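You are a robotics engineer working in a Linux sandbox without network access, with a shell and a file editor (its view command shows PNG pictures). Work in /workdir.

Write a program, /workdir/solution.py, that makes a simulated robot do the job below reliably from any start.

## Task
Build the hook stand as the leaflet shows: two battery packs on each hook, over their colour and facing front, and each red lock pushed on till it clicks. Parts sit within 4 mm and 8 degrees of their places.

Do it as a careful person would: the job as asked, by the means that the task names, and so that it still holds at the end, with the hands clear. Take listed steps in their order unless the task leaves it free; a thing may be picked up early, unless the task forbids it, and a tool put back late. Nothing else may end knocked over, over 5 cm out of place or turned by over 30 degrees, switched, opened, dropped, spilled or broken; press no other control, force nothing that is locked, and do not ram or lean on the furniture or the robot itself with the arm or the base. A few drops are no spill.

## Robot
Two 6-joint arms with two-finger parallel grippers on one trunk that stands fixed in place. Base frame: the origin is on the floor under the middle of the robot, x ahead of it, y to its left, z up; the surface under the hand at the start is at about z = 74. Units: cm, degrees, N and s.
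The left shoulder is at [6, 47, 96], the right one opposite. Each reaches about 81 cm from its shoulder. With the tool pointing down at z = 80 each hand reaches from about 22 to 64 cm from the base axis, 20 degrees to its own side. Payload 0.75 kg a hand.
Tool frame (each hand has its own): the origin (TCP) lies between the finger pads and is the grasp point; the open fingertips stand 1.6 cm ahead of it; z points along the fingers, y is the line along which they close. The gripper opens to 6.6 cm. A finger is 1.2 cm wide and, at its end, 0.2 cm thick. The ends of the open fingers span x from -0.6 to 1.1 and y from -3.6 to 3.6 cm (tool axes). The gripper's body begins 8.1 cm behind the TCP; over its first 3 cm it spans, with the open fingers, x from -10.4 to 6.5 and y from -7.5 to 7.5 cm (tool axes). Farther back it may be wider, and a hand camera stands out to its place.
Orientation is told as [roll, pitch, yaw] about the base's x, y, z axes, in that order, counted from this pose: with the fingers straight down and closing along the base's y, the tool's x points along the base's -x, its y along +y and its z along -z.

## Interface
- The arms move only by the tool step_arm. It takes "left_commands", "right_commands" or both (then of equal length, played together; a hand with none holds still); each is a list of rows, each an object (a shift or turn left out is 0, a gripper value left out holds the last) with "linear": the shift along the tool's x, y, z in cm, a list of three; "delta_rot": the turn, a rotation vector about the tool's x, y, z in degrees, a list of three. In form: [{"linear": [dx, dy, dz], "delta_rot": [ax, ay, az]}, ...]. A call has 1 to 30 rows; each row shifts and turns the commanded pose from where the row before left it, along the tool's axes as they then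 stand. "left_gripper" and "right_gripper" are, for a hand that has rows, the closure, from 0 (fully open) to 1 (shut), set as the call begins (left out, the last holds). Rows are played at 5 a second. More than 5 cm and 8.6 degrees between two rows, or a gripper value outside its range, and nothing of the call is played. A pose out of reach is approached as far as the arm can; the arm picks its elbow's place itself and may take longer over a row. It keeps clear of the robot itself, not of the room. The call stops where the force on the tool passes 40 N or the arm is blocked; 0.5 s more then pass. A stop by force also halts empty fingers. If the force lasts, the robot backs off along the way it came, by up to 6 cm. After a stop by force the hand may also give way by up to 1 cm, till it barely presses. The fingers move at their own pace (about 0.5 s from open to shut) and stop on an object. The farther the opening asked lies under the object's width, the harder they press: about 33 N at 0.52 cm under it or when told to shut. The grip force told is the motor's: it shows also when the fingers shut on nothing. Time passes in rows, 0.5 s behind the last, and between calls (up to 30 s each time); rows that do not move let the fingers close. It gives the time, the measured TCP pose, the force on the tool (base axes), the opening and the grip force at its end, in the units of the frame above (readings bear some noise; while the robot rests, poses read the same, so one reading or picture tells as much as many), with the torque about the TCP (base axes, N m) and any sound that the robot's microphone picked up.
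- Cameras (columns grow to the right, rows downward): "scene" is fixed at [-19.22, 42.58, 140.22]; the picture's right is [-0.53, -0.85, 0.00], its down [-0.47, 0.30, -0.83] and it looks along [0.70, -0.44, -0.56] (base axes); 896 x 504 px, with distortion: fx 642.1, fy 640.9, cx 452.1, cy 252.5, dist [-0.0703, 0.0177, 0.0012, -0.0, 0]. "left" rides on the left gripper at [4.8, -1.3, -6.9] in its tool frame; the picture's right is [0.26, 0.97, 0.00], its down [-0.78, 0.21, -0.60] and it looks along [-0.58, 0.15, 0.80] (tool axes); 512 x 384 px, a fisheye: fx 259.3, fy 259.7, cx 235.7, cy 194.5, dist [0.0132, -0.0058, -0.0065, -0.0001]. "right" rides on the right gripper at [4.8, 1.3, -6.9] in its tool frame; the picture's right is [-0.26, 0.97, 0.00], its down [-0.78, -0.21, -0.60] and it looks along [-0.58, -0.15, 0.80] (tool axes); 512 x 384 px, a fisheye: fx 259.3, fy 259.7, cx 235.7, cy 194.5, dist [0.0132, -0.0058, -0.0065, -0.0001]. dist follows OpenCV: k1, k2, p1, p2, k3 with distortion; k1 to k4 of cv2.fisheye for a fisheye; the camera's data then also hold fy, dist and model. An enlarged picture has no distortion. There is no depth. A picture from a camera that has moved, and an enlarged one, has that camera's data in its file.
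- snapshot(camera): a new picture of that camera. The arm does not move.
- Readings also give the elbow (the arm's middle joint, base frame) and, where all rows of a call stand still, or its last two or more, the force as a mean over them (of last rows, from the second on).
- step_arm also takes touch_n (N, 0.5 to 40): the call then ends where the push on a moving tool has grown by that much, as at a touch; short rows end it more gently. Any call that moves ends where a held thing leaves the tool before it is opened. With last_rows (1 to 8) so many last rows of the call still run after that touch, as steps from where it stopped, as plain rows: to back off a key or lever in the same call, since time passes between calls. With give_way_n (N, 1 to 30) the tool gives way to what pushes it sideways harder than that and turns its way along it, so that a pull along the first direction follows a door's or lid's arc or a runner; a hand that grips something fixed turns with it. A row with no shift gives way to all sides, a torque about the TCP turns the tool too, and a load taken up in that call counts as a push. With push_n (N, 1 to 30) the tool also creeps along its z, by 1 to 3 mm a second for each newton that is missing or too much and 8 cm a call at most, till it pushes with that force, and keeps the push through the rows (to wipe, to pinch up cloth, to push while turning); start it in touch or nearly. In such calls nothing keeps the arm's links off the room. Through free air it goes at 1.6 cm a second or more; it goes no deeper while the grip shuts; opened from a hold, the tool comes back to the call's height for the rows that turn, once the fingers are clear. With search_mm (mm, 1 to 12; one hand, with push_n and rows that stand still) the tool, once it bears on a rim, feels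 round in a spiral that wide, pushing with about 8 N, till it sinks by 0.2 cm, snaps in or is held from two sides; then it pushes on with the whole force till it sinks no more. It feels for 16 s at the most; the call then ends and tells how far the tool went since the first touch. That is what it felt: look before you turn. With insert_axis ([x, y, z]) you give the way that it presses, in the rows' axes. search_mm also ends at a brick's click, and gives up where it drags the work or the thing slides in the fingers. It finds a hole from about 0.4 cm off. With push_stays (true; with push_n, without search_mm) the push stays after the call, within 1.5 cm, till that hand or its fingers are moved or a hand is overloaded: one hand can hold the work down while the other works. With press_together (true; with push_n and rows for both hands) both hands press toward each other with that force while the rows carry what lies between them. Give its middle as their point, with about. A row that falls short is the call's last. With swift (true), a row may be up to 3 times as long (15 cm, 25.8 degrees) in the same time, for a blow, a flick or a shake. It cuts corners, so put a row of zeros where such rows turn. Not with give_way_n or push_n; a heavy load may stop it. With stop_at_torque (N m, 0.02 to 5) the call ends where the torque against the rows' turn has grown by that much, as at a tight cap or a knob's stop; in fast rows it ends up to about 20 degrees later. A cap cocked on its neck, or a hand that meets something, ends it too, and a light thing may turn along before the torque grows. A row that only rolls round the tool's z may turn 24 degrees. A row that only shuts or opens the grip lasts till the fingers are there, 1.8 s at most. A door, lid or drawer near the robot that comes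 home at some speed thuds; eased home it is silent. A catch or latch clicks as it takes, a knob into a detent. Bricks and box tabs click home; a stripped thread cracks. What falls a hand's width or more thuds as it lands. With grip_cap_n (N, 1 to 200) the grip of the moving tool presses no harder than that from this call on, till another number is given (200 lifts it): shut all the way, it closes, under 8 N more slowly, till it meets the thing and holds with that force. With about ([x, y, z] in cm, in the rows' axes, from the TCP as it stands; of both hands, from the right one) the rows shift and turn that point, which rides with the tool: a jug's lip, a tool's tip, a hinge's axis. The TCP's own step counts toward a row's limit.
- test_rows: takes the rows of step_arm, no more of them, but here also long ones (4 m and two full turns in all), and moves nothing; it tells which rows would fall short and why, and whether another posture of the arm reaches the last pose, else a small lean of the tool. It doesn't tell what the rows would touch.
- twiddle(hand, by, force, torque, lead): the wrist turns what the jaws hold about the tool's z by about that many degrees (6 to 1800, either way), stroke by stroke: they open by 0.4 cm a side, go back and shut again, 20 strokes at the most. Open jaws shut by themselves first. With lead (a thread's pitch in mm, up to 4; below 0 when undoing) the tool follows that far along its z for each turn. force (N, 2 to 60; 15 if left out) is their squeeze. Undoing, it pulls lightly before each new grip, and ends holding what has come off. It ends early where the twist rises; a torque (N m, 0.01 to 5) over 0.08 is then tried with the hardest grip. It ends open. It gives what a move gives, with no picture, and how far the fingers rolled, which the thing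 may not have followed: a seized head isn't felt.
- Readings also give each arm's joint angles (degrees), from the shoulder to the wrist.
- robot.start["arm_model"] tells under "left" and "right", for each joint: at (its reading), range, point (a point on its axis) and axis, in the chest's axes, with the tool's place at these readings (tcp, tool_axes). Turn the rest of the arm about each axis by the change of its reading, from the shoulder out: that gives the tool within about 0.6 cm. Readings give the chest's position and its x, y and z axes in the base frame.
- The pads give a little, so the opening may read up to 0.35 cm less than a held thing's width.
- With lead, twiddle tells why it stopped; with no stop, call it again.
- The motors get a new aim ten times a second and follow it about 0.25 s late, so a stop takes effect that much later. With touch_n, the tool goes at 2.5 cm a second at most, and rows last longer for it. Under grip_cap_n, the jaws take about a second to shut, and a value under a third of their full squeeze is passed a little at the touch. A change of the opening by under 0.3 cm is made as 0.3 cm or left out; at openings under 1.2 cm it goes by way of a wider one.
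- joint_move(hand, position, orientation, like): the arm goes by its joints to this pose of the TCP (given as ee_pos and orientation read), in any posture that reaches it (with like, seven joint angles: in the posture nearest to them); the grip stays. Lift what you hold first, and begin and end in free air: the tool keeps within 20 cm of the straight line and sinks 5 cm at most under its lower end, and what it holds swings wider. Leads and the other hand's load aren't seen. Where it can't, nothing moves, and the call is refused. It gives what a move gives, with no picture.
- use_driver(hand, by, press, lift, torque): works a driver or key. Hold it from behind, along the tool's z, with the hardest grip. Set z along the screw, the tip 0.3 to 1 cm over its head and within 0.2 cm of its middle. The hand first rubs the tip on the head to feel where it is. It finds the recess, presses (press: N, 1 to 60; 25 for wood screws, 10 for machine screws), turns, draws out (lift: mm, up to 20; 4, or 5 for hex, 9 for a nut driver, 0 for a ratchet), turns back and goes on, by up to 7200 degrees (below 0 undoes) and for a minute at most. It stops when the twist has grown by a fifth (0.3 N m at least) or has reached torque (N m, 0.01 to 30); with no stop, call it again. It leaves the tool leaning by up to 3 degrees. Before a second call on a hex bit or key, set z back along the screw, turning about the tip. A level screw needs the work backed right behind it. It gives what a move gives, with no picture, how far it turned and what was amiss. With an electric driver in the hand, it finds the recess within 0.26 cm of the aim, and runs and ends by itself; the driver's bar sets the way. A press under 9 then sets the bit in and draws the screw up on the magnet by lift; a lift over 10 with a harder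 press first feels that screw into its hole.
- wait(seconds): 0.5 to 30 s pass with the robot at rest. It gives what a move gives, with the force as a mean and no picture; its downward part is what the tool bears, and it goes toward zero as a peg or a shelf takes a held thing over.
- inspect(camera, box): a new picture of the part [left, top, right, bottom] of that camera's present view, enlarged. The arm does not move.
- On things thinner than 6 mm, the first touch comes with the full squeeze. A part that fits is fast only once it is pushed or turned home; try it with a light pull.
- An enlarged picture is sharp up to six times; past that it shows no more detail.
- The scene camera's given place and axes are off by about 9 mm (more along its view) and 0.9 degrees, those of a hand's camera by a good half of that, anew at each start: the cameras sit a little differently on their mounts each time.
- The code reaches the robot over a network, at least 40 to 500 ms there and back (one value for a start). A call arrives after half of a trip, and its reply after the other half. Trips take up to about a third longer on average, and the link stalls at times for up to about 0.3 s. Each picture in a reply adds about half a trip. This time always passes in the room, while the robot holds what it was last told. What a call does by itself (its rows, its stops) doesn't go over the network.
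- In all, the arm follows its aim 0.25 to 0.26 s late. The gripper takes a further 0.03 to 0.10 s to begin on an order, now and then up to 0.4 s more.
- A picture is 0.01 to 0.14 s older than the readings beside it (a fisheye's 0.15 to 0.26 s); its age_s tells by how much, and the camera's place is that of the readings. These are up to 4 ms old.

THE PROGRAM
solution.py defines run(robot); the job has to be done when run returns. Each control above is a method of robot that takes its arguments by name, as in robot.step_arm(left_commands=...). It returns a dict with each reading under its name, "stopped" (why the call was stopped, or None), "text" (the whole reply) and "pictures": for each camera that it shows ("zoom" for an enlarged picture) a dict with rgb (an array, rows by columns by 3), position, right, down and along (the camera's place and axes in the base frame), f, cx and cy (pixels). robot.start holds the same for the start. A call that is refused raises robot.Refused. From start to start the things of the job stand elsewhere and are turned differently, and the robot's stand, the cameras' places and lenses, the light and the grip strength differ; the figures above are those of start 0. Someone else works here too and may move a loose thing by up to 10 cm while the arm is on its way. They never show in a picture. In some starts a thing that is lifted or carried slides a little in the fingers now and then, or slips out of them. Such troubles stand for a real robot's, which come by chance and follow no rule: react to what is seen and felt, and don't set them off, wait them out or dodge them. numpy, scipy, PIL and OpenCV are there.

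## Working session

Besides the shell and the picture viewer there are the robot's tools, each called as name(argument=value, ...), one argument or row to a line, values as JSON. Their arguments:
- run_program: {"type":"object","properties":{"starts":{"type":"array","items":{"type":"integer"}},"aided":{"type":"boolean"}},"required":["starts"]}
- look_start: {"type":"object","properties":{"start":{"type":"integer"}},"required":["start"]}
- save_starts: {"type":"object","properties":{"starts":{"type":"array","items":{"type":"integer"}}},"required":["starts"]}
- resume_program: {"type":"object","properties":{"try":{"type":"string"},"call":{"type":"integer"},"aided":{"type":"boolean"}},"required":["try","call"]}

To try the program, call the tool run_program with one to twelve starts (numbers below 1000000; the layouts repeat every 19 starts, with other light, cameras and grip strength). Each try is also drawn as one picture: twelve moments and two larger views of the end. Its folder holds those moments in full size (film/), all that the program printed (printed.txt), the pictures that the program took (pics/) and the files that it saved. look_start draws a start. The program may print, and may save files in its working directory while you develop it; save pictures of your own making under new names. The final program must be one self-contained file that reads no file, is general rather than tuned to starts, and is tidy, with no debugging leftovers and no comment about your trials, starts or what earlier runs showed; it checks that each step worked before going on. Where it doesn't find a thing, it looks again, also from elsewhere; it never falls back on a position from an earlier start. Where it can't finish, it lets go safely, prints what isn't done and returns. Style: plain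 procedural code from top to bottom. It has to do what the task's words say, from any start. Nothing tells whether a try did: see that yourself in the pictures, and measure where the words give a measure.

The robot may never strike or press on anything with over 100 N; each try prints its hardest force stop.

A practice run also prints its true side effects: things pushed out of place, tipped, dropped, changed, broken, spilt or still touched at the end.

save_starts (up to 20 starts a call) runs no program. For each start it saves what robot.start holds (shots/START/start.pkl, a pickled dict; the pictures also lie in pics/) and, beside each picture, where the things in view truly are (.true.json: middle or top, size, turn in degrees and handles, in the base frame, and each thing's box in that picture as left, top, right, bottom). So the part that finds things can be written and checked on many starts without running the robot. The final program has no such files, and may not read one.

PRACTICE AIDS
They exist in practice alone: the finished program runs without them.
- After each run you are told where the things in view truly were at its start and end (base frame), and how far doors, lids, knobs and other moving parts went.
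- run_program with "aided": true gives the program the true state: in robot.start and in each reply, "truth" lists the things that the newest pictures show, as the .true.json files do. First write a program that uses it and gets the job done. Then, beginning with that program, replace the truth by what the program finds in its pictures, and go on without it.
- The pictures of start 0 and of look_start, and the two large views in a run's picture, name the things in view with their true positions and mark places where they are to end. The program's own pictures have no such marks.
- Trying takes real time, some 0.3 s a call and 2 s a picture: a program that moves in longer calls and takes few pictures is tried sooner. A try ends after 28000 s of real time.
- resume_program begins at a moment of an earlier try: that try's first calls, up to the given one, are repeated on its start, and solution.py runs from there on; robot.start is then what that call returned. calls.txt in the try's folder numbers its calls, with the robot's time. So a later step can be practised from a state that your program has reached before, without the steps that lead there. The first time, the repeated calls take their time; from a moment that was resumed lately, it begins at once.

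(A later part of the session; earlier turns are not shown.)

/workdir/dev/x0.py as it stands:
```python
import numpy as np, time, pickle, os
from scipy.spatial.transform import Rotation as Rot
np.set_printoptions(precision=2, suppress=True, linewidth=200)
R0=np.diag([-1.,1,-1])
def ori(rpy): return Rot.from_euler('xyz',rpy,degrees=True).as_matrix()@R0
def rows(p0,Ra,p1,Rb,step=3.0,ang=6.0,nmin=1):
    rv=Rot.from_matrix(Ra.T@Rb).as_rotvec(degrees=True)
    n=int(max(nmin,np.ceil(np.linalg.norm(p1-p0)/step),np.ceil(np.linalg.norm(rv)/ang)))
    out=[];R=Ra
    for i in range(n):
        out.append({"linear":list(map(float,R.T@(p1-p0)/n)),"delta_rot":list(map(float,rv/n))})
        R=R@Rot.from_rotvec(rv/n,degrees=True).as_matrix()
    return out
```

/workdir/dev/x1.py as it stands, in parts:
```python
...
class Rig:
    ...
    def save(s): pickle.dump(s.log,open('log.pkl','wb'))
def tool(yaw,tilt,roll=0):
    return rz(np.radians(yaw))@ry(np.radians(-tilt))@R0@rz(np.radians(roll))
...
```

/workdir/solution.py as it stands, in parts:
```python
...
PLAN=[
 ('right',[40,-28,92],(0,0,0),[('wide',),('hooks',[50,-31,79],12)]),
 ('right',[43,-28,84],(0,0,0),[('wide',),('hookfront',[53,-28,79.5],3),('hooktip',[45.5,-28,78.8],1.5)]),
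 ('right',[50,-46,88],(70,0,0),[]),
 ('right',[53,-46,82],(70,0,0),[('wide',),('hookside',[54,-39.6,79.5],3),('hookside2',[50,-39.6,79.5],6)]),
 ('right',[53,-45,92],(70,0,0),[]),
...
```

run_program(
  starts=[17],
)

```text
start 17: the program ran to its end; ended at 68 s after 58 calls; force stops 0; side effects: none; picture: runs/004_start17/film.png
truly, at the start (base frame, cm): notched crossbar middle [30.8, 0.0, 76.3], turned -90.0 degrees; display hook middle [50.3, -22.2, 79.5], turned -90.0 degrees; battery pack middle [54.3, 39.5, 79.5], turned -90.0 degrees; battery pack middle [43.3, 22.3, 79.5], turned -90.0 degrees; display hook middle [50.3, -28.0, 79.5], turned -90.0 degrees; battery pack middle [54.3, 30.9, 79.5], turned -90.0 degrees; battery pack middle [32.3, 39.5, 79.5], turned -90.0 degrees; display hook middle [50.3, -33.8, 79.5], turned -90.0 degrees; battery pack middle [43.3, 30.9, 79.5], turned -90.0 degrees; battery pack middle [32.3, 22.3, 79.5], turned -90.0 degrees; display hook middle [50.3, -39.6, 79.5], turned -90.0 degrees; battery pack middle [54.3, 22.3, 79.5], turned -90.0 degrees; battery pack middle [43.3, 39.5, 79.5], turned -90.0 degrees; stop lock middle [37.3, -22.2, 75.7], turned -90.0 degrees; stop lock middle [37.3, -28.0, 75.7], turned -90.0 degrees; stop lock middle [37.3, -33.8, 75.7], turned -90.0 degrees
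truly, at the end (base frame, cm): notched crossbar middle [30.8, 0.0, 76.3], turned -90.0 degrees; display hook middle [50.3, -22.2, 79.4], turned -90.0 degrees; battery pack middle [54.3, 39.5, 79.5], turned -90.0 degrees; battery pack middle [43.3, 22.6, 79.5], turned -90.0 degrees; display hook middle [50.3, -28.0, 79.4], turned -90.0 degrees; battery pack middle [54.3, 30.9, 79.5], turned -90.0 degrees; battery pack middle [32.3, 39.5, 79.5], turned -90.0 degrees; display hook middle [50.3, -33.8, 79.4], turned -90.0 degrees; battery pack middle [43.3, 30.9, 79.5], turned -90.0 degrees; battery pack middle [32.3, 22.3, 79.5], turned -90.0 degrees; display hook middle [50.3, -39.6, 79.4], turned -90.0 degrees; battery pack middle [54.3, 22.7, 79.5], turned -90.0 degrees; battery pack middle [43.3, 39.5, 79.5], turned -90.0 degrees; stop lock middle [37.3, -22.2, 75.7], turned -90.0 degrees; stop lock middle [37.3, -28.0, 75.7], turned -90.0 degrees; stop lock middle [37.3, -33.8, 75.7], turned -90.0 degrees
right [40, -28, 92] [ 29.2   11.03 103.21   0.    65.76  29.2 ] [ 0.2   0.47 -0.51  0.6   0.24  0.3 ] None
right [43, -28, 84] [ 27.18  22.8  102.54   0.    54.65  27.18] [ 0.42 -0.4   0.66  0.7  -0.05  0.12] None
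right [50, -46, 88] [  1.3   22.85  93.56   0.    63.59 -68.7 ] [ 0.2   0.05  0.94  1.3  -0.49 -0.2 ] None
right [53, -46, 82] [  1.22  33.4   88.32   0.    58.28 -68.78] [ 0.28  0.1   0.88  1.3   0.02 -0.32] None
right [53, -45, 92] [  2.44  25.47  81.06   0.    73.47 -67.56] [-0.54  1.43  1.14  1.2  -0.47 -0.84] None
right [47, -34, 85] [14.73 39.6  74.39  6.17 90.28 13.43] [-0.43 -0.2   0.91  0.73 -0.38 -1.03] None
right [50, -34, 92] [16.46 23.27 84.62  0.   72.11 16.46] [-0.66  1.03  0.18  1.2  -0.41 -0.96] None
right [54, -32, 87] [ 17.35  34.95  74.9    0.    70.15 147.35] [-0.45 -0.05  0.9   1.1  -0.45 -0.95] None
right [50, -25, 96] [27.06 21.15 80.67 -1.32 68.26  7.44] [-0.56  0.95  0.23  0.92 -0.16  0.16] None
right [51, -16, 94] [36.61 27.03 76.91 -6.69 57.01 19.32] [-0.41 -0.33  0.69  1.29  0.29 -0.82] None
right [48, -9, 91] [ 45.64  24.57  94.31 -24.99  24.22 105.14] [-5.14 -0.57 -0.11  0.89  0.78 -2.34] None
right [48, -12, 96] [ 43.31  23.92  79.35 -11.91  54.14  28.37] [-0.21  0.18  0.75  1.01 -0.14 -0.07] None
right [59, -12, 95] [ 36.    31.24  78.6  -20.36  24.04  26.13] [ 0.1  -0.24  0.7   1.46  0.66 -0.73] None
right [40, -14, 95] [44.14 24.68 76.43  0.   78.89 44.14] [-0.44  1.02  0.47  0.5  -0.09 -0.64] None
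right [27, -12, 82] [ 59.04  23.92 105.42   0.    50.66  59.04] [-0.24 -0.32 -0.82  0.5   0.44 -0.64] None
right [30, -24, 83] [ 43.78  11.8  123.05   0.    45.15 -26.22] [ 0.42  0.8  -0.55  0.6   0.05  0.12] None
right [30, -30, 100] [ 35.31 -10.98 113.69   0.    77.29  35.31] [-0.01  0.18  1.11  0.8  -0.69 -0.81] None
left [25, 22, 90] [ 58.15  -2.92 126.47 -10.84  51.64  64.54] [-0.45 -0.38 -0.27 -0.26  0.26 -0.34] None
left [33, 31, 90] [ 30.65   0.08 122.16  -0.    57.76 -49.35] [ 0.25 -0.58  0.54 -0.4  -0.16  0.35] None
left [38, 28, 93] [ 30.7    7.29 106.31  -0.    66.4  -49.3 ] [ 0.1  -0.59  0.79 -0.4  -0.1   0.1 ] None
left [42, 24, 92] [  32.57   17.56   93.57   -0.     68.87 -127.43] [-0.17 -0.16  0.13 -0.3   0.13  0.63] None
left [44, 14, 98] [44.16 17.35 84.33 -9.28 60.27 27.48] [-0.06 -0.25  0.57 -0.32  0.03 -0.38] None
left [36, 2, 90] [ 61.07  30.71  78.68 -15.68  56.27  48.17] [ 0.03 -0.21  0.62 -0.62  0.13 -0.07] None
```

```bash
cd /workdir; cat > dev/lg.py <<'E'
import pickle, numpy as np, cv2
from PIL import Image
def pics(run): return [e for e in pickle.load(open(f'/workdir/runs/{run}/log.pkl','rb')) if e[0]=='pic']
def sheet(ims,out,cols=4,scale=1.0,labels=None,gamma=1.0):
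    o=[]
    for k,im in enumerate(ims):
        im=np.ascontiguousarray((255*(im/255.)**gamma).astype(np.uint8))
        if scale!=1: im=cv2.resize(im,None,fx=scale,fy=scale,interpolation=cv2.INTER_AREA if scale<1 else cv2.INTER_CUBIC)
        if labels is not None: cv2.putText(im,str(labels[k]),(4,16),0,0.55,(255,255,0),1)
        o.append(im)
    h=max(i.shape[0] for i in o);w=max(i.shape[1] for i in o)
    W=np.zeros((h*((len(o)+cols-1)//cols),w*min(cols,len(o)),3),np.uint8)
    for k,i in enumerate(o): W[k//cols*h:k//cols*h+i.shape[0],k%cols*w:k%cols*w+i.shape[1]]=i
    Image.fromarray(W).save(out)
E
python3 -c "
import sys; sys.path.insert(0,'dev')
from lg import *
P=pics('004_start17'); print([(i,p[2]) for i,p in enumerate(P)])
I=[i for i,p in enumerate(P) if p[2]!='wide']
sheet([P[i][3]['rgb'] for i in I[1:13]],'/tmp/a.png',4,0.9,[f'{i} {P[i][2]}' for i in I[1:13]],0.7)
sheet([P[i][3]['rgb'] for i in I[13:]],'/tmp/b.png',3,0.9,[f'{i} {P[i][2]}' for i in I[13:]],0.7)
"
```

```text
[(0, 'wide'), (1, 'hooks'), (2, 'wide'), (3, 'hookfront'), (4, 'hooktip'), (5, 'wide'), (6, 'hookside'), (7, 'hookside2'), (8, 'wide'), (9, 'lockhole'), (10, 'wide'), (11, 'hookback'), (12, 'lockhole'), (13, 'wide'), (14, 'post'), (15, 'wide'), (16, 'post'), (17, 'wide'), (18, 'above'), (19, 'wide'), (20, 'wide'), (21, 'barnotch'), (22, 'barend'), (23, 'wide'), (24, 'barend'), (25, 'wide'), (26, 'pack'), (27, 'hole'), (28, 'wide'), (29, 'packside'), (30, 'wide'), (31, 'packback'), (32, 'wide'), (33, 'post'), (34, 'wide')]
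```

View /tmp/a.png

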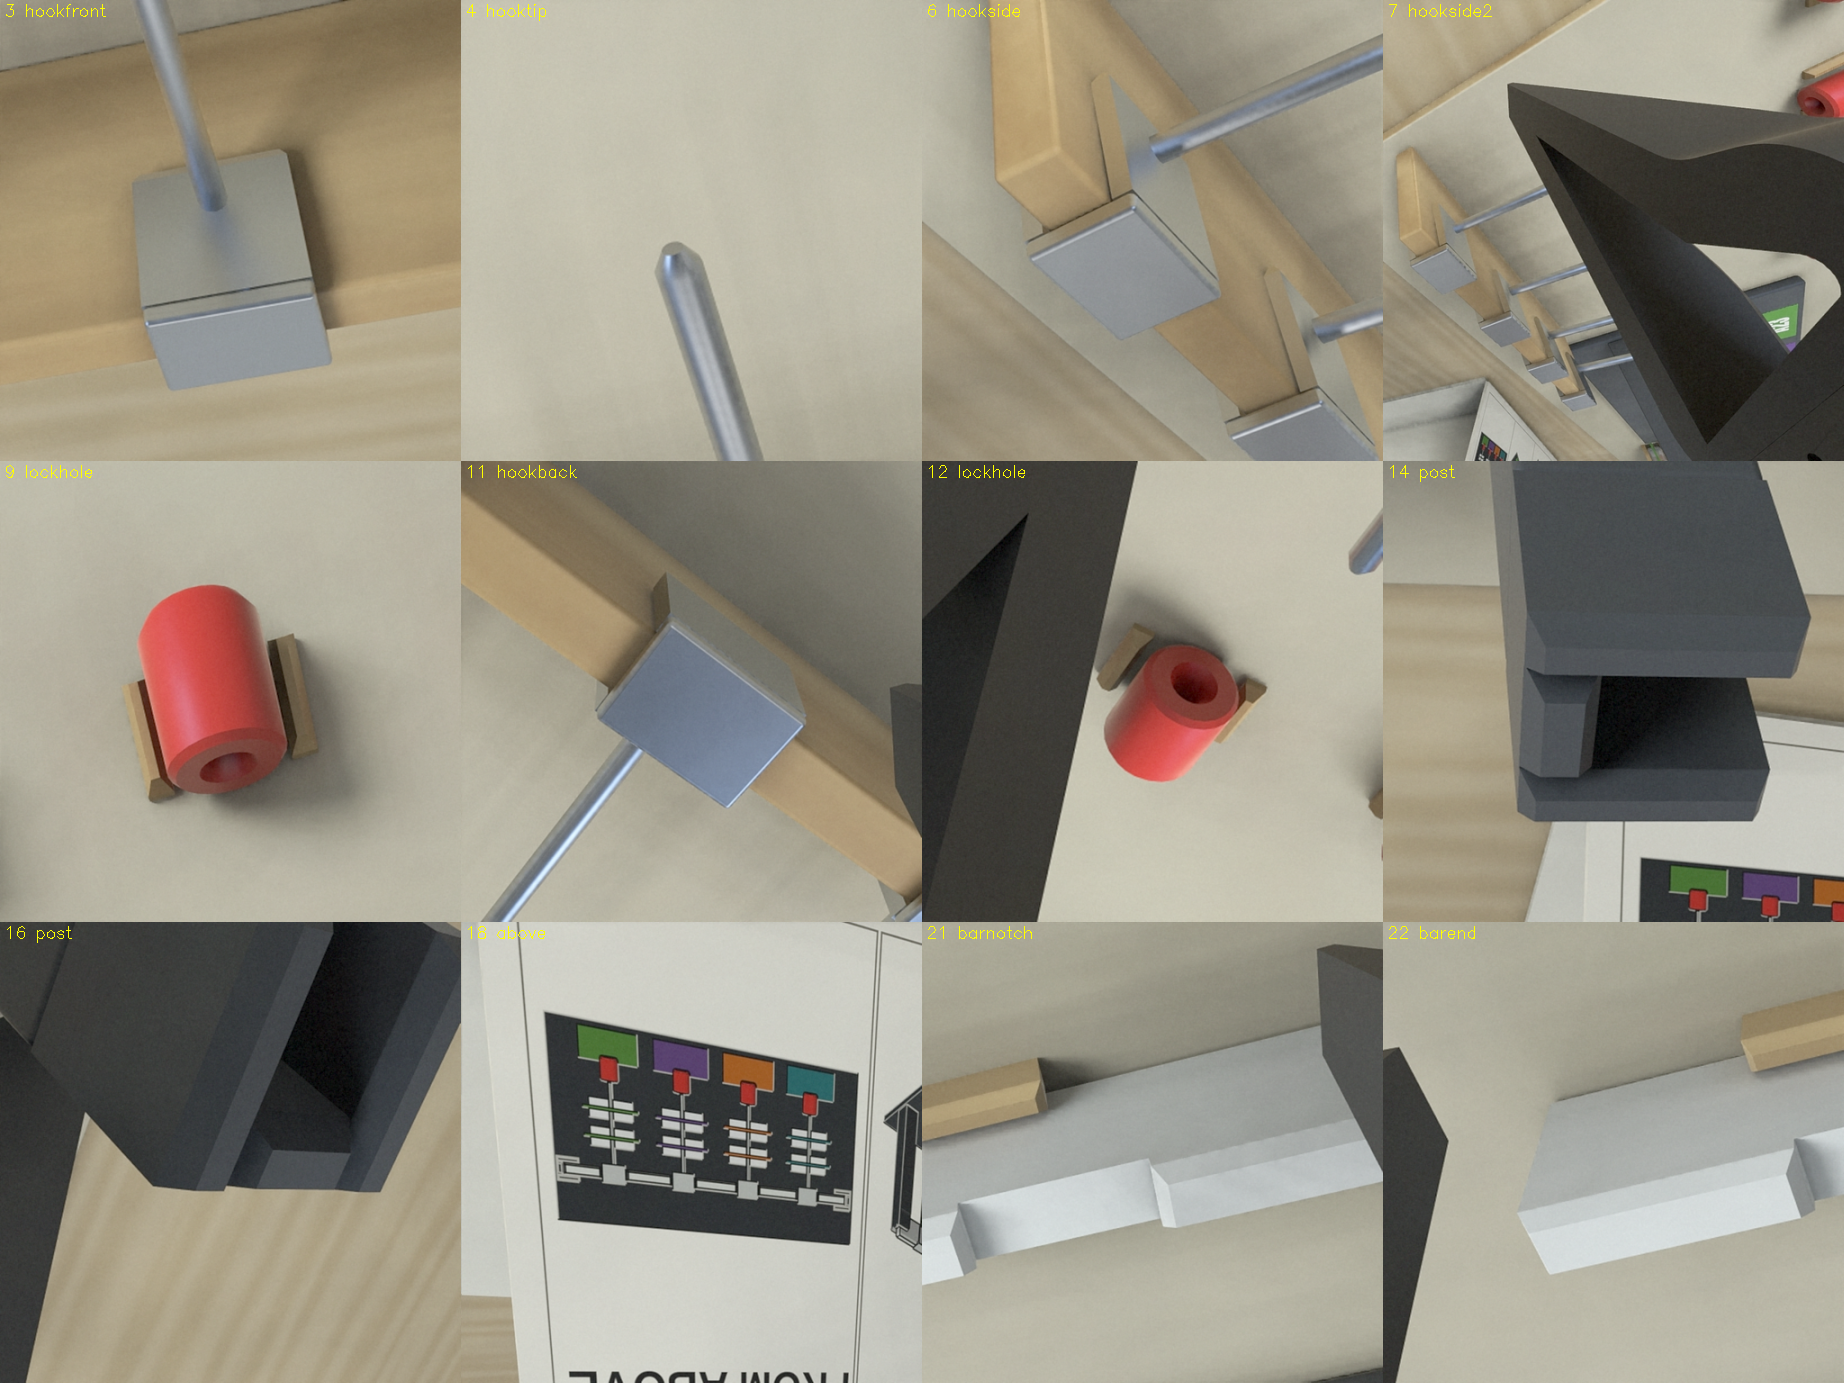

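View /tmp/b.png

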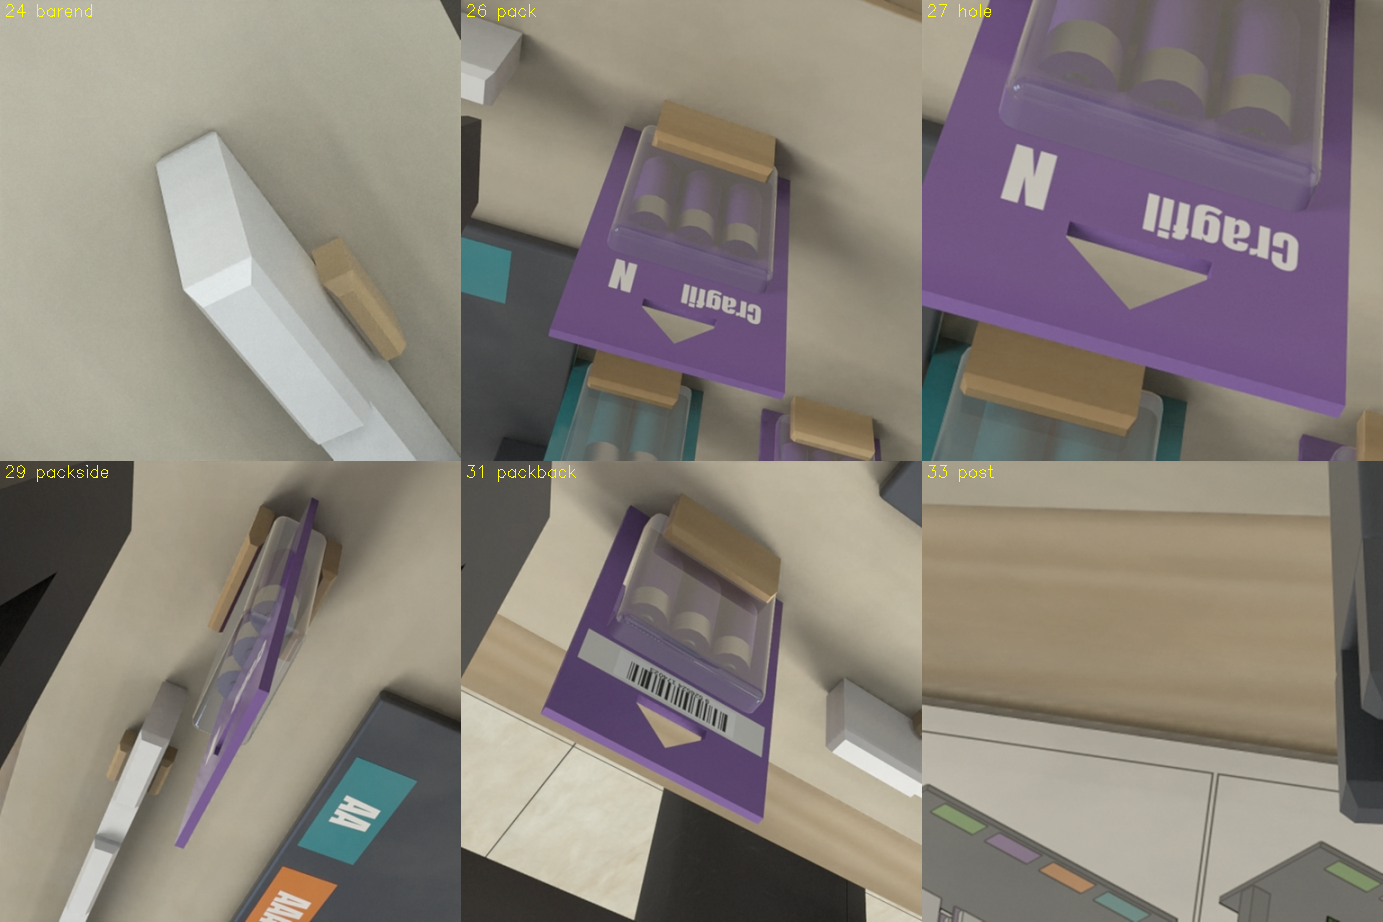

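```bash
cd /workdir; cat > dev/cal0.py <<'E'
import pickle, json, numpy as np, cv2, itertools
from scipy.optimize import least_squares
from scipy.spatial.transform import Rotation as Rot
def proj(c,p,C,X):
    v=(X-p)@C; u=v[...,:2]/v[...,2:]
    if 'dist' in c and c.get('model')=='radial':
        k1,k2,p1,p2,k3=c['dist']; x,y=u[...,0],u[...,1]; r2=x*x+y*y; g=1+k1*r2+k2*r2*r2
        u=np.stack([x*g+2*p1*x*y+p2*(r2+2*x*x),y*g+p1*(r2+2*y*y)+2*p2*x*y],-1)
    return u*[c['f'],c.get('fy',c['f'])]+[c['cx'],c['cy']]
def scene_cal(s):
    c=pickle.load(open(f'/workdir/shots/{s}/start.pkl','rb'))['pictures']['scene']
    T=json.load(open(f'/workdir/shots/{s}/pics/000_scene.true.json'))['things']
    C0=np.array([c['right'],c['down'],c['along']]).T
    S={'battery pack':[1.7,5.6,9.5],'stop lock':[2,1.8,1.8]}
    def res(x):
        r=[]
        for t in T:
            if t['name'] not in S: continue
            X=np.array(t['centre'])+np.array(list(itertools.product([-.5,.5],repeat=3)))*S[t['name']]
            u=proj(c,c['position']+x[:3],Rot.from_rotvec(x[3:]).as_matrix()@C0,X)
            b=np.array(t['box']); r+=list((u.min(0)+u.max(0))/2-(b[:2]+b[2:])/2)
        return np.r_[r,x[:3]/1.5,x[3:]/0.03]
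    o=least_squares(res,np.zeros(6),loss='soft_l1')
    return c,c['position']+o.x[:3],Rot.from_rotvec(o.x[3:]).as_matrix()@C0,o
def rect(c,p,C,o,a,b,ra,rb,ppc):
    A,B=np.meshgrid(np.arange(ra[0],ra[1],1/ppc),np.arange(rb[0],rb[1],1/ppc))
    X=np.array(o)+A[...,None]*a+B[...,None]*b
    u=proj(c,p,C,X).astype(np.float32)
    im=cv2.remap(c['rgb'],u[...,0],u[...,1],cv2.INTER_CUBIC)
    im=(255*(im/255.)**0.65).astype(np.uint8)
    return im
def grid(im,ra,rb,ppc,st):
    for v in np.arange(np.ceil(ra[0]/st)*st,ra[1],st):
        x=int((v-ra[0])*ppc); im[::4,x]=(0,255,255); cv2.putText(im,'%g'%round(v,2),(x+2,10),0,0.35,(255,255,0))
    for v in np.arange(np.ceil(rb[0]/st)*st,rb[1],st):
        y=int((v-rb[0])*ppc); im[y,::4]=(0,255,255); cv2.putText(im,'%g'%round(v,2),(2,y-2),0,0.35,(255,255,0))
    return im
E
python3 -c "
import sys; sys.path.insert(0,'dev')
from cal0 import *
from PIL import Image
ims=[]
for s,x0,y0 in ((5,40.8,5),(0,35.8,-5)):
    c,p,C,o=scene_cal(s); print(o.x,np.abs(o.fun).max())
    ims.append(grid(rect(c,p,C,[x0,y0,74.8],np.array([0,-1,0]),np.array([-1,0,0]),(-48,48),(-35,12),16),(-48,48),(-35,12),16,5))
Image.fromarray(np.vstack(ims)).save('/tmp/a.png')
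"
```

```text
[ 2.02445861  0.77115692 -0.03897825  0.00943237  0.00676574  0.00380751] 4.170105577826121
[-6.00293799e-02 -2.32516894e-01 -7.99227662e-02  1.49383076e-04
  1.06677085e-02  6.07183943e-03] 0.5609063165726127
```

View /tmp/a.png

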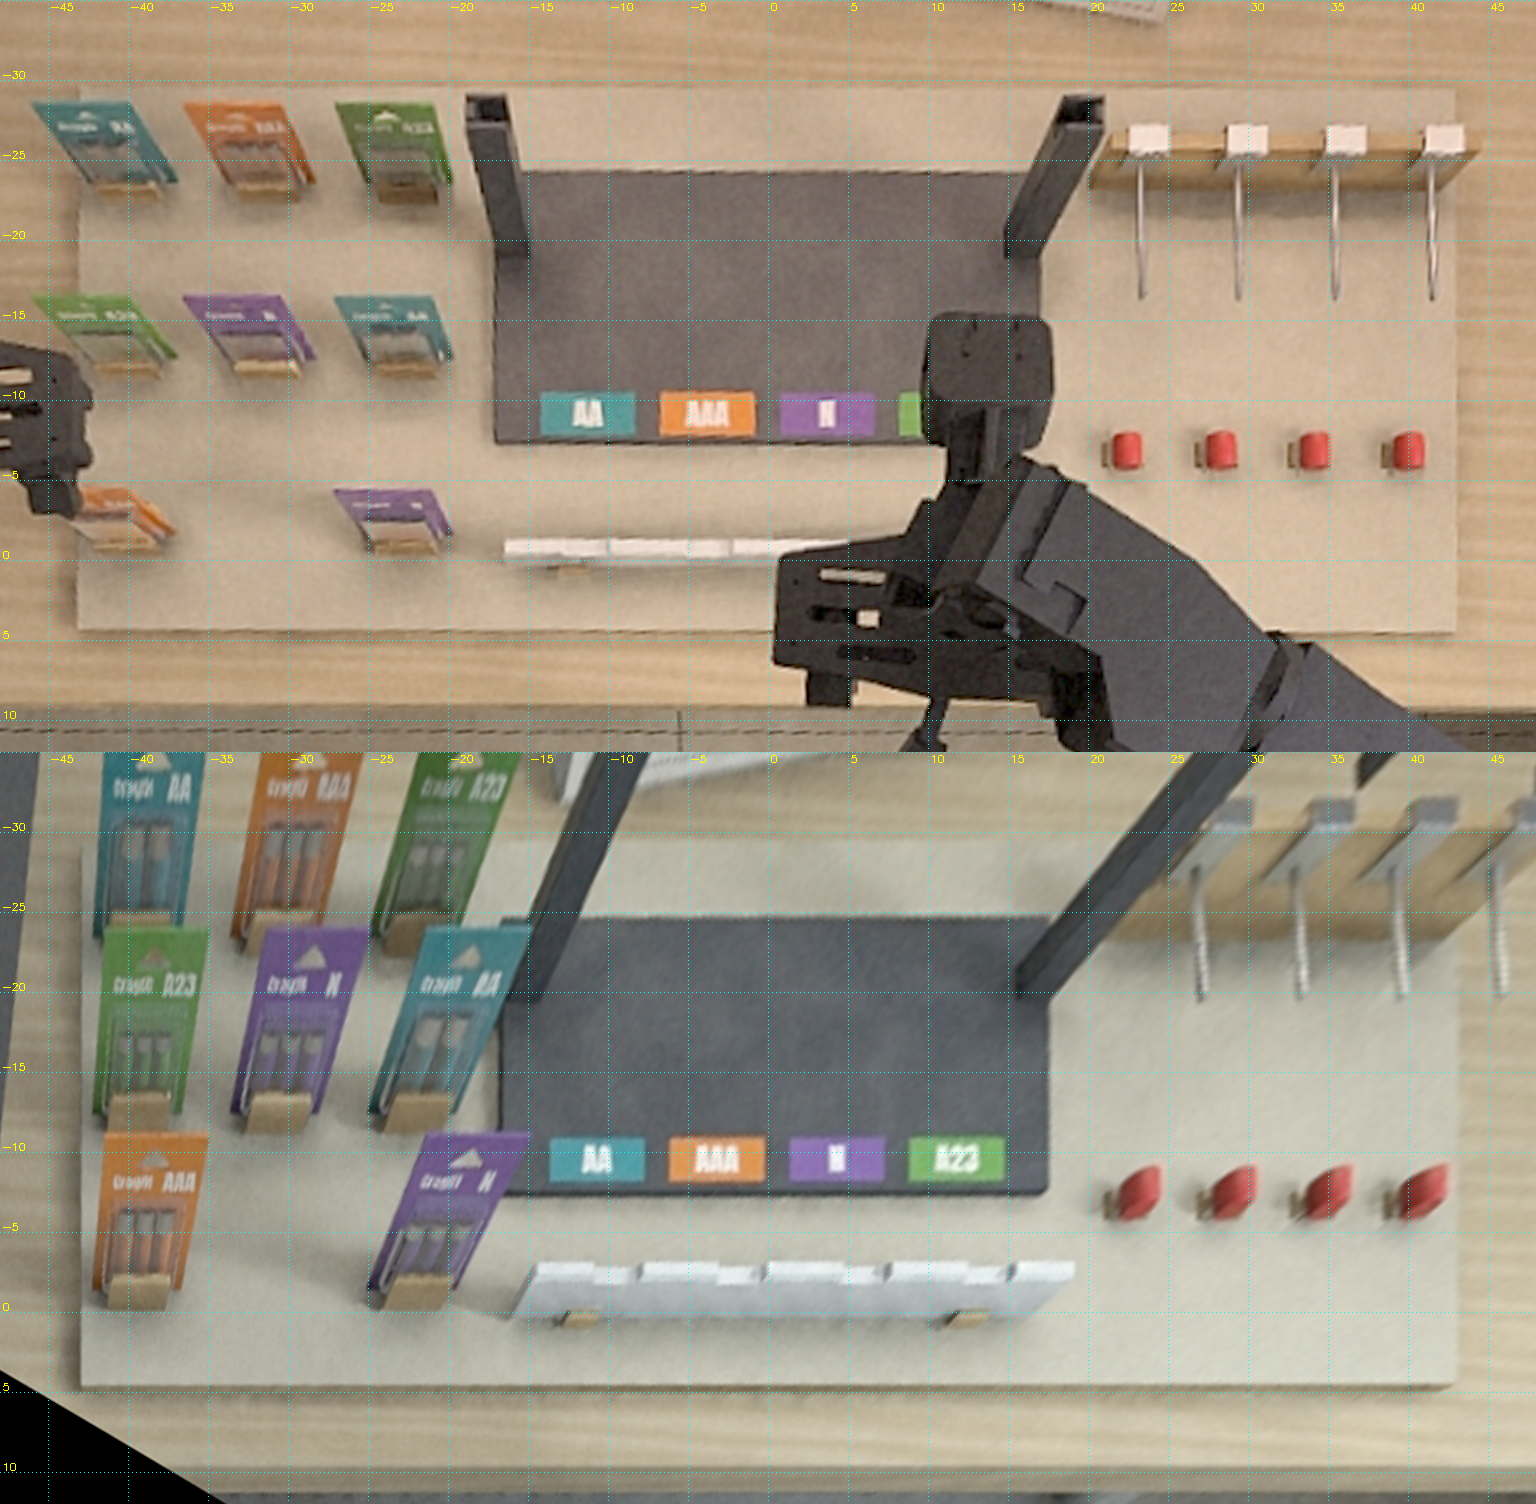

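```bash
cd /workdir
cat > dev/geo0.py <<'E'
import numpy as np, cv2, itertools
from scipy.spatial import ConvexHull
from scipy.spatial.transform import Rotation
def pose(at=(0,0,0),turn=(0,0,0)):
    T=np.eye(4); T[:3,:3]=Rotation.from_rotvec(turn,degrees=True).as_matrix(); T[:3,3]=at; return T
def apply(T,X): return X@T[:3,:3].T+T[:3,3]
inv=np.linalg.inv
def box(x,y,z): return np.array(list(itertools.product(x,y,z)),float)
def capped(x,y,z,cx,cy,cz):
    return np.vstack([box(x,y,(z[0],z[1]-cz)),box((x[0]+cx,x[1]-cx),(y[0]+cy,y[1]-cy),z[1:])])
def lathe(rings,n=24):
    a=np.arange(n)*2*np.pi/n
    return np.vstack([np.c_[np.full(n,x),r*np.cos(a),r*np.sin(a)] for x,r in rings])
def prism(x,yz): return np.array([(a,b,c) for a in x for b,c in yz],float)
def pm(v,c=0): return (c-v,c+v)
COL=dict(board=(.62,.60,.52),table=(.62,.50,.33),wood=(.55,.40,.22),dark=(.2,.21,.23),black=(.1,.1,.1),white=(.72,.74,.75),steel=(.45,.47,.52),
 red=(.65,.12,.12),teal=(.15,.42,.47),orange=(.75,.35,.12),purple=(.35,.18,.52),green=(.28,.52,.16),clear=(.4,.4,.4))
MAT=list(COL)
def shape(solids):
    E=[];PL=[];V=[];off=0
    for k,(m,P) in enumerate(solids):
        h=ConvexHull(P); pl,f=np.unique(h.equations.round(6),axis=0,return_inverse=True); f=f.ravel()
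        for s,tri in enumerate(h.simplices):
            for c,nb in enumerate(h.neighbors[s]):
                if f[s]<f[nb] and pl[f[s],:3]@pl[f[nb],:3]<0.99999:
                    i,j=np.delete(tri,c); E.append((i+off,j+off,k,MAT.index(m),*pl[f[s],:3],*pl[f[nb],:3]))
        PL.append((pl,P.mean(0),np.linalg.norm(P-P.mean(0),axis=1).max(),MAT.index(m))); V.append(P); off+=len(P)
    E=np.array(E)
    return dict(V=np.vstack(V),ij=E[:,:2].astype(int),solid=E[:,2].astype(int),mat=E[:,3].astype(int),n1=E[:,4:7],n2=E[:,7:],solids=PL)
def cast(bodies,eye,D):
    """first hit of rays eye+t*D"""
    best=np.full(len(D),np.inf); mat=np.full(len(D),-1); n=np.linalg.norm(D,axis=1)
    for S,T in bodies:
        e=(eye-T[:3,3])@T[:3,:3]; d=D@T[:3,:3]
        for pl,c,r,m in S['solids']:
            w=c-e; al=d@w/n
            I=np.nonzero((w@w-al*al<r*r)&(al>-r))[0]
            if not len(I): continue
            a=d[I]@pl[:,:3].T; b=-(pl[:,:3]@e+pl[:,3]); a[np.abs(a)<1e-12]=1e-12
            t=b/a; tin=np.where(a<0,t,-np.inf).max(1); to=np.where(a>0,t,np.inf).min(1)
            ok=(tin<to)&(tin>0)&(tin<best[I]); best[I[ok]]=tin[ok]; mat[I[ok]]=m
    return best,mat
def outline(S,T,cam,pic,bodies,spacing=10,crease=False):
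    M=inv(cam)@T; V=apply(M,S['V']); A,B=V[S['ij'][:,0]],V[S['ij'][:,1]]
    n1,n2=S['n1']@M[:3,:3].T,S['n2']@M[:3,:3].T; f1,f2=(n1*A).sum(1),(n2*A).sum(1)
    ok=(f1*f2<0)&~np.isin(S['mat'],[MAT.index('clear'),MAT.index('table')])
    if crease: ok|=(f1<0)&(f2<0)&((n1*n2).sum(1)<0.8)
    H,W=pic['rgb'].shape[:2]; f,cx,cy=pic['f'],pic['cx'],pic['cy']; t0=np.zeros(len(A));t1=np.ones(len(A))
    for n in ((f,0,cx-4),(-f,0,W-5-cx),(0,f,cy-4),(0,-f,H-5-cy)):
        a,b=A@n,B@n; t=a/np.where(a==b,1e-9,a-b); ok&=(a>0)|(b>0)
        t0=np.where(a<0,np.maximum(t0,t),t0); t1=np.where(b<0,np.minimum(t1,t),t1)
    e=np.nonzero(ok&(t1>t0))[0]; t0,t1=t0[e],t1[e]; D=(B-A)[e]; a=A[e]+t0[:,None]*D; b=A[e]+t1[:,None]*D
    L=f*np.linalg.norm(a[:,:2]/a[:,2:]-b[:,:2]/b[:,2:],axis=1); end=np.floor(np.cumsum(L)/spacing+.5).astype(int); cnt=np.diff(end,prepend=0)
    k=np.repeat(np.arange(len(e)),cnt); u=(np.arange(len(k))-(end-cnt)[k]+.5)/cnt[k]
    u=u*a[k,2]/(u*a[k,2]+(1-u)*b[k,2]); t=t0[k]+u*(t1-t0)[k]; e=e[k]; X=A[e]+t[:,None]*(B-A)[e]
    N=np.cross(A[e],B[e]); N/=np.linalg.norm(N,axis=1)[:,None]; N*=np.sign((N*(n1+n2)[e]).sum(1))[:,None]
    g=np.maximum(1.5*X[:,2]/f,0.04)[:,None]
    hit,m=cast(bodies,cam[:3,3],np.vstack([X,X+g*N])@cam[:3,:3].T); n=len(X); r=np.linalg.norm(X,axis=1)
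    sil=(f1*f2<0)[e]
    keep=((hit[:n]-1)*r>-0.03)&(~sil|(((hit[n:]-1)*r>-0.3)&(m[n:]!=S['mat'][e])))
    return dict(X=X[keep],N=N[keep],e=e[keep],t=t[keep],mat=S['mat'][e][keep],back=m[n:][keep],sil=sil[keep])
def feat(rgb):
    L=np.log(rgb+np.float32(0.04)); return np.stack([L[...,0]-L[...,1],L[...,2]-L[...,1],L.mean(-1)*0.35],-1)
FE=feat(np.array(list(COL.values())))
def steps(pic,o,reach,K=5):
    if 'F' not in pic: pic['F']=feat(cv2.GaussianBlur(pic['rgb'].astype(np.float32)/255,(0,0),0.9))
    u=o['X'][:,:2]/o['X'][:,2:]*pic['f']+[pic['cx'],pic['cy']]; n=o['N'][:,:2]/np.linalg.norm(o['N'][:,:2],axis=1)[:,None]
    d=np.arange(-reach-3,reach+4); pr=0
    for s in (-3,-1,1,3):
        p=(u[:,None]+d[None,:,None]*n[:,None]+s*(n[:,::-1]*[1,-1])[:,None]).astype(np.float32)
        pr=pr+cv2.remap(pic['F'],p[...,0],p[...,1],cv2.INTER_LINEAR,borderMode=cv2.BORDER_REPLICATE)/4
    G=(pr[:,:-4]+pr[:,1:-3]-pr[:,3:-1]-pr[:,4:])/2; g=np.linalg.norm(G,axis=2)
    ex=FE[o['mat']]-FE[np.where(o['back']<0,0,o['back'])]; ex/=np.linalg.norm(ex,axis=1)[:,None]+1e-9
    cos=(G*ex[:,None]).sum(2)/(g+1e-9); cos[~o['sil']]=1
    c=g[:,1:-1]; pk=(c>g[:,:-2])&(c>=g[:,2:]); sub=0.5*(g[:,:-2]-g[:,2:])/np.minimum(g[:,:-2]+g[:,2:]-2*c,-1e-9)
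    w=pk*c*c/(c*c+0.06**2)*np.clip(0.4+0.8*cos[:,1:-1],0.1,1)
    I=np.argsort(-w,1)[:,:K]
    return u,n,np.take_along_axis(d[3:-3]+sub*pk,I,1),np.take_along_axis(w,I,1)
def campose(p):
    T=np.eye(4); T[:3,:3]=Rotation.from_matrix(np.array([p['right'],p['down'],p['along']]).T).as_matrix(); T[:3,3]=p['position']; return T
E
cat > dev/model0.py <<'E'
from geo0 import *
D=dict(bx0=-24.5,bx1=9.5,by=43,px0=-12.5,px1=4.5,py=17.1,pz=0.6,lx=-10.8,lw=3.0,lh=1.4,ls=7.5,
 ox=1.0,oy0=15.0,oy1=16.7,oz=14.5,osl=0.57,owy=16.2,oc=0.2,owz=14.2,
 rx=4.1,rw=0.5,ry0=-19.6,ry1=-42.2,rz=5.9,
 barl=16.1,barh=3.1,barw=0.5,nd=0.5,nw=1.3,bc=0.2,
 hw=1.2,hf0=-0.85,hf1=-0.58,hb0=0.58,hb1=0.85,ht=0.25,hfz=-2.55,hbz=-1.5,pgz=-1.7,pgr=0.22,tip=-9.05,cone=0.35,tr=0.1,
 cw=2.8,ch=4.75,ct=0.125,hz0=2.9,hz1=4.0,hy=1.05,
 kr=0.9,kl=1.0,kc=0.1,kc2=0.1)
def kit(d):
    S=[('table',box((-29.3,50),(-100,60),(-4,-0.8))),('board',box((d['bx0'],d['bx1']),pm(d['by']),(-0.8,0))),('dark',box((d['px0'],d['px1']),pm(d['py']),(0,d['pz'])))]
    for k,c in enumerate(('teal','orange','purple','green')): S.append((c,box(pm(d['lh'],d['lx']),pm(d['lw'],(1.5-k)*d['ls']),(0.3,d['pz']+0.01))))
    for s in (1,-1):
        y=(d['oy0'],d['oy1']); c=d['oc']; m=np.array([1,s,1])
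        S.append(('dark',box(pm(d['ox']),y,(0.3,d['oz']-2.9))*m))
        for t in (1,-1): S.append(('dark',capped((d['osl'],d['ox']),y,(11,d['oz']),c*.7,c*.7,c)*m*[t,1,1]))
        S.append(('dark',capped(pm(d['osl']+.1),(d['owy'],d['oy1']),(11,d['owz']),0,c*.7,c)*m))
    S.append(('wood',box(pm(d['rw'],d['rx']),(d['ry1'],d['ry0']),(0,d['rz']))))
    for x,y in ((-18.5,22.3),(-18.5,39.5),(-7.5,22.3),(-7.5,30.9),(-7.5,39.5),(3.5,22.3),(3.5,30.9),(3.5,39.5)):
        for s in (1,-1): S.append(('clear',box(pm(.25,x+s*1.2),pm(1.9,y),(0,2))))
    for k in range(4):
        for s in (1,-1): S.append(('clear',box(pm(.8,-13.5),pm(.2,-22.2-5.8*k+s*1.15),(0,.5))))
    for y in (12,-12):
        for s in (1,-1): S.append(('clear',box(pm(.25,-20+s*.85),pm(1,y),(0,1))))
    return S
def bar(d):
    x=pm(d['barw']); z=d['barh']-d['nd']; S=[('white',box(x,pm(d['barl']),(0,z)))]
    Y=[-d['barl']]+[v for k in range(4) for v in pm(d['nw'],(k-1.5)*d['ls'])]+[d['barl']]
    for k in range(5): S.append(('white',capped(x,Y[2*k:2*k+2],(z-.3,d['barh']),d['bc'],d['bc'],d['bc'])))
    return S
def hook(d):
    y=pm(d['hw'])
    return [('steel',box((d['hf0'],d['hf1']),y,(d['hfz'],0.1))),('steel',box((d['hb0'],d['hb1']),y,(d['hbz'],0.1))),('steel',box((d['hf0'],d['hb1']),y,(0,d['ht']))),
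      ('steel',lathe([(d['tip'],d['tr']),(d['tip']+d['cone'],d['pgr']),(-0.7,d['pgr'])],12)+[0,0,d['pgz']])]
def pack(d,c):
    x=pm(d['ct']); w,h,a,b,y=d['cw'],d['ch'],d['hz0'],d['hz1'],d['hy']
    return [(c,box(x,pm(w),(-h,a))),(c,box(x,pm(w),(b,h)))]+[(c,prism(x,[(s*y,a),(0,b),(s*w,b),(s*w,a)])) for s in (1,-1)]+[('clear',box(pm(.85),pm(2.35),(-4.3,1.3)))]
def lock(d):
    l,r=d['kl'],d['kr']
    return [('red',lathe([(-l,r-d['kc']),(-l+d['kc'],r),(l-d['kc2'],r),(l,r-d['kc2'])]))]
PACKS=[((-18.5,22.3),'purple'),((-18.5,39.5),'orange'),((-7.5,22.3),'teal'),((-7.5,30.9),'purple'),((-7.5,39.5),'green'),((3.5,22.3),'green'),((3.5,30.9),'orange'),((3.5,39.5),'teal')]
def builders():
    B={'kit':(kit,pose()),'bar':(bar,pose((-20,0,0)))}
    for k in range(4):
        B[f'hook{k}']=(hook,pose((4.1,-22.2-5.8*k,5.92),(0,-3,0))); B[f'lock{k}']=(lock,pose((-13.5,-22.2-5.8*k,0.9)))
    for k,((x,y),c) in enumerate(PACKS): B[f'pack{k}']=(lambda d,c=c:pack(d,c),pose((x,y,4.75)))
    return B
def fingers(width):
    S=[]
    for s in (1,-1):
        S.append(('black',np.vstack([box((-.8,.8),(-.15,.4),(1.8,)),box((-2.4,2.6),(-.2,2.8),(-4,)),box((-2.4,2.6),(-.2,3),(-8.1,))])*[1,s,1]+[0,s*width/2,0]))
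    return S+[('black',box((-3,3),pm(7.5),(-11,-8.1)))]
E
cat > dev/ba0.py <<'E'
import sys; sys.path.insert(0,'/workdir/dev')
from model0 import *
from lg import *
from x0 import ori
def register(pics,cam,bodies,occl,sig,reach,seed=0,P=400):
    """camera pose from edges; sig = prior sd (rot deg about the camera, shift cm)"""
    rng=np.random.default_rng(seed); J=[];Dk=[];Wk=[]
    for pic in pics:
        for S,T in bodies:
            o=outline(S,T,cam,pic,bodies+occl,12)
            if not len(o['X']): continue
            u,n,d,w=steps(pic,o,reach); X=o['X']; g=o['N']*(pic['f']/X[:,2]/np.linalg.norm(o['N'][:,:2],axis=1))[:,None]
            J.append(-np.c_[np.cross(X,g)*np.pi/180,g]*sig);Dk.append(d);Wk.append(w)
    J,Dk,Wk=map(np.vstack,(J,Dk,Wk))
    x=rng.normal(size=(P,6))*0.8; x[0]=0
    for s in np.geomspace(max(reach/5,2),1.5,14):
        r=Dk[None]-(x@J.T)[...,None]; l=Wk*np.exp(-.5*(r/s)**2); tot=l.sum(2)+0.15
        sc=np.log(tot).sum(1)-(x*x).sum(1)*3; I=np.argsort(-sc)[:max(len(x)//2,6)]; x,l,tot,r=x[I],l[I],tot[I],r[I]
        w=l.sum(2)/tot/s**2/6; b=(l*r).sum(2)/tot/s**2/6
        x=x+np.linalg.solve(np.einsum('pn,ni,nj->pij',w,J,J,optimize=True)+np.eye(6),(b@J-x)[...,None])[...,0]*1.3
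    x=x[0]*sig
    return cam@pose(x[3:],x[:3]),(l[0].sum(1)/tot[0]).mean()
def draw(pic,cam,bodies,occl,crease=False,z=1,gamma=.7):
    im=np.ascontiguousarray((255*(pic['rgb']/255.)**gamma).astype(np.uint8)); im=cv2.resize(im,None,fx=z,fy=z,interpolation=cv2.INTER_CUBIC)
    for S,T in bodies:
        o=outline(S,T,cam,pic,bodies+occl,5/z,crease); u=(o['X'][:,:2]/o['X'][:,2:]*pic['f']+[pic['cx']+.5,pic['cy']+.5])*z-.5
        for p,s in zip(np.round(u).astype(int),o['sil']): cv2.circle(im,tuple(map(int,p)),1,(255,0,255) if s else (0,255,255),-1)
    return im
E
cat > /tmp/t.py <<'E'
import sys,time; sys.path.insert(0,'/workdir/dev')
from ba0 import *
np.set_printoptions(precision=2,suppress=True,linewidth=160)
P=pics('004_start17'); K=pose((50.8,0,74.8))
B=builders(); bodies=[(shape(f(D)),K@T) for f,T in B.values()]; F=shape(fingers(6.6))
ims=[];out={}
for i,p in enumerate(P):
    if p[2]!='wide': continue
    h=p[1]; cam0=cam=campose(p[3]); tool=np.eye(4); tool[:3,:3]=ori(p[4][h+'_orientation']); tool[:3,3]=p[4][h+'_ee_pos']; rel=inv(cam)@tool
    t=time.time()
    for sig,reach in (([2.5]*3+[1]*3,50),([1]*3+[.4]*3,20),([.5]*3+[.2]*3,8)):
        cam,q=register([p[3]],cam,bodies,[(F,cam@rel)],np.array(sig),reach)
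    d=cam@rel; print(i,h,round(q,2),d[:3,3]-tool[:3,3],Rotation.from_matrix(d[:3,:3]@tool[:3,:3].T).as_rotvec(degrees=True),round(time.time()-t,1))
    ims.append(draw(p[3],cam,bodies,[(F,cam@rel)])); out[i]=cam
pickle.dump(out,open('/tmp/cams.pkl','wb'))
sheet(ims,'/tmp/a.png',4,0.9,list(out))
E
python3 /tmp/t.py
```

```text
0 right 0.75 [-0.33  0.86  0.39] [-0.67 -0.26 -0.93] 0.2
2 right 0.69 [-0.26  0.42  0.51] [-0.92 -1.27 -1.32] 0.2
5 right 0.74 [ 0.23 -0.58  1.08] [-0.15  0.06 -0.25] 0.1
8 right 0.66 [0.39 0.17 0.31] [0.22 0.35 0.03] 0.1
10 right 0.62 [ 0.43  0.05 -0.16] [0.64 1.57 0.63] 0.2
13 right 0.68 [ 0.87 -0.16  0.16] [ 0.43  3.06 -0.29] 0.1
15 right 0.56 [ 1.46 -0.37 -0.9 ] [-2.01  1.71 -1.72] 0.1
17 right 0.85 [-0.51 -0.07 -0.42] [ 0.27  1.39 -0.57] 0.1
19 right 0.59 [ 0.61 -0.16  1.03] [ 2.53 -0.6   0.06] 0.2
20 right 0.59 [-0.26 -2.56  1.  ] [-0.78  1.19 -0.6 ] 0.1
23 right 0.65 [-0.24  0.16  0.11] [ 0.18  0.   -1.19] 0.2
25 left 0.74 [ 0.26  0.15 -0.18] [-2.45  2.1   2.94] 0.2
28 left 0.71 [-0.06 -0.85 -0.52] [-2.07  0.94  3.57] 0.2
30 left 0.59 [-0.85 -0.53 -0.39] [-1.64  1.09  2.95] 0.2
32 left 0.45 [ 0.73 -0.2   0.72] [-4.27  1.59  3.3 ] 0.2
34 left 0.56 [ 0.46 -0.2   1.38] [-2.34  0.7   2.74] 0.1
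```

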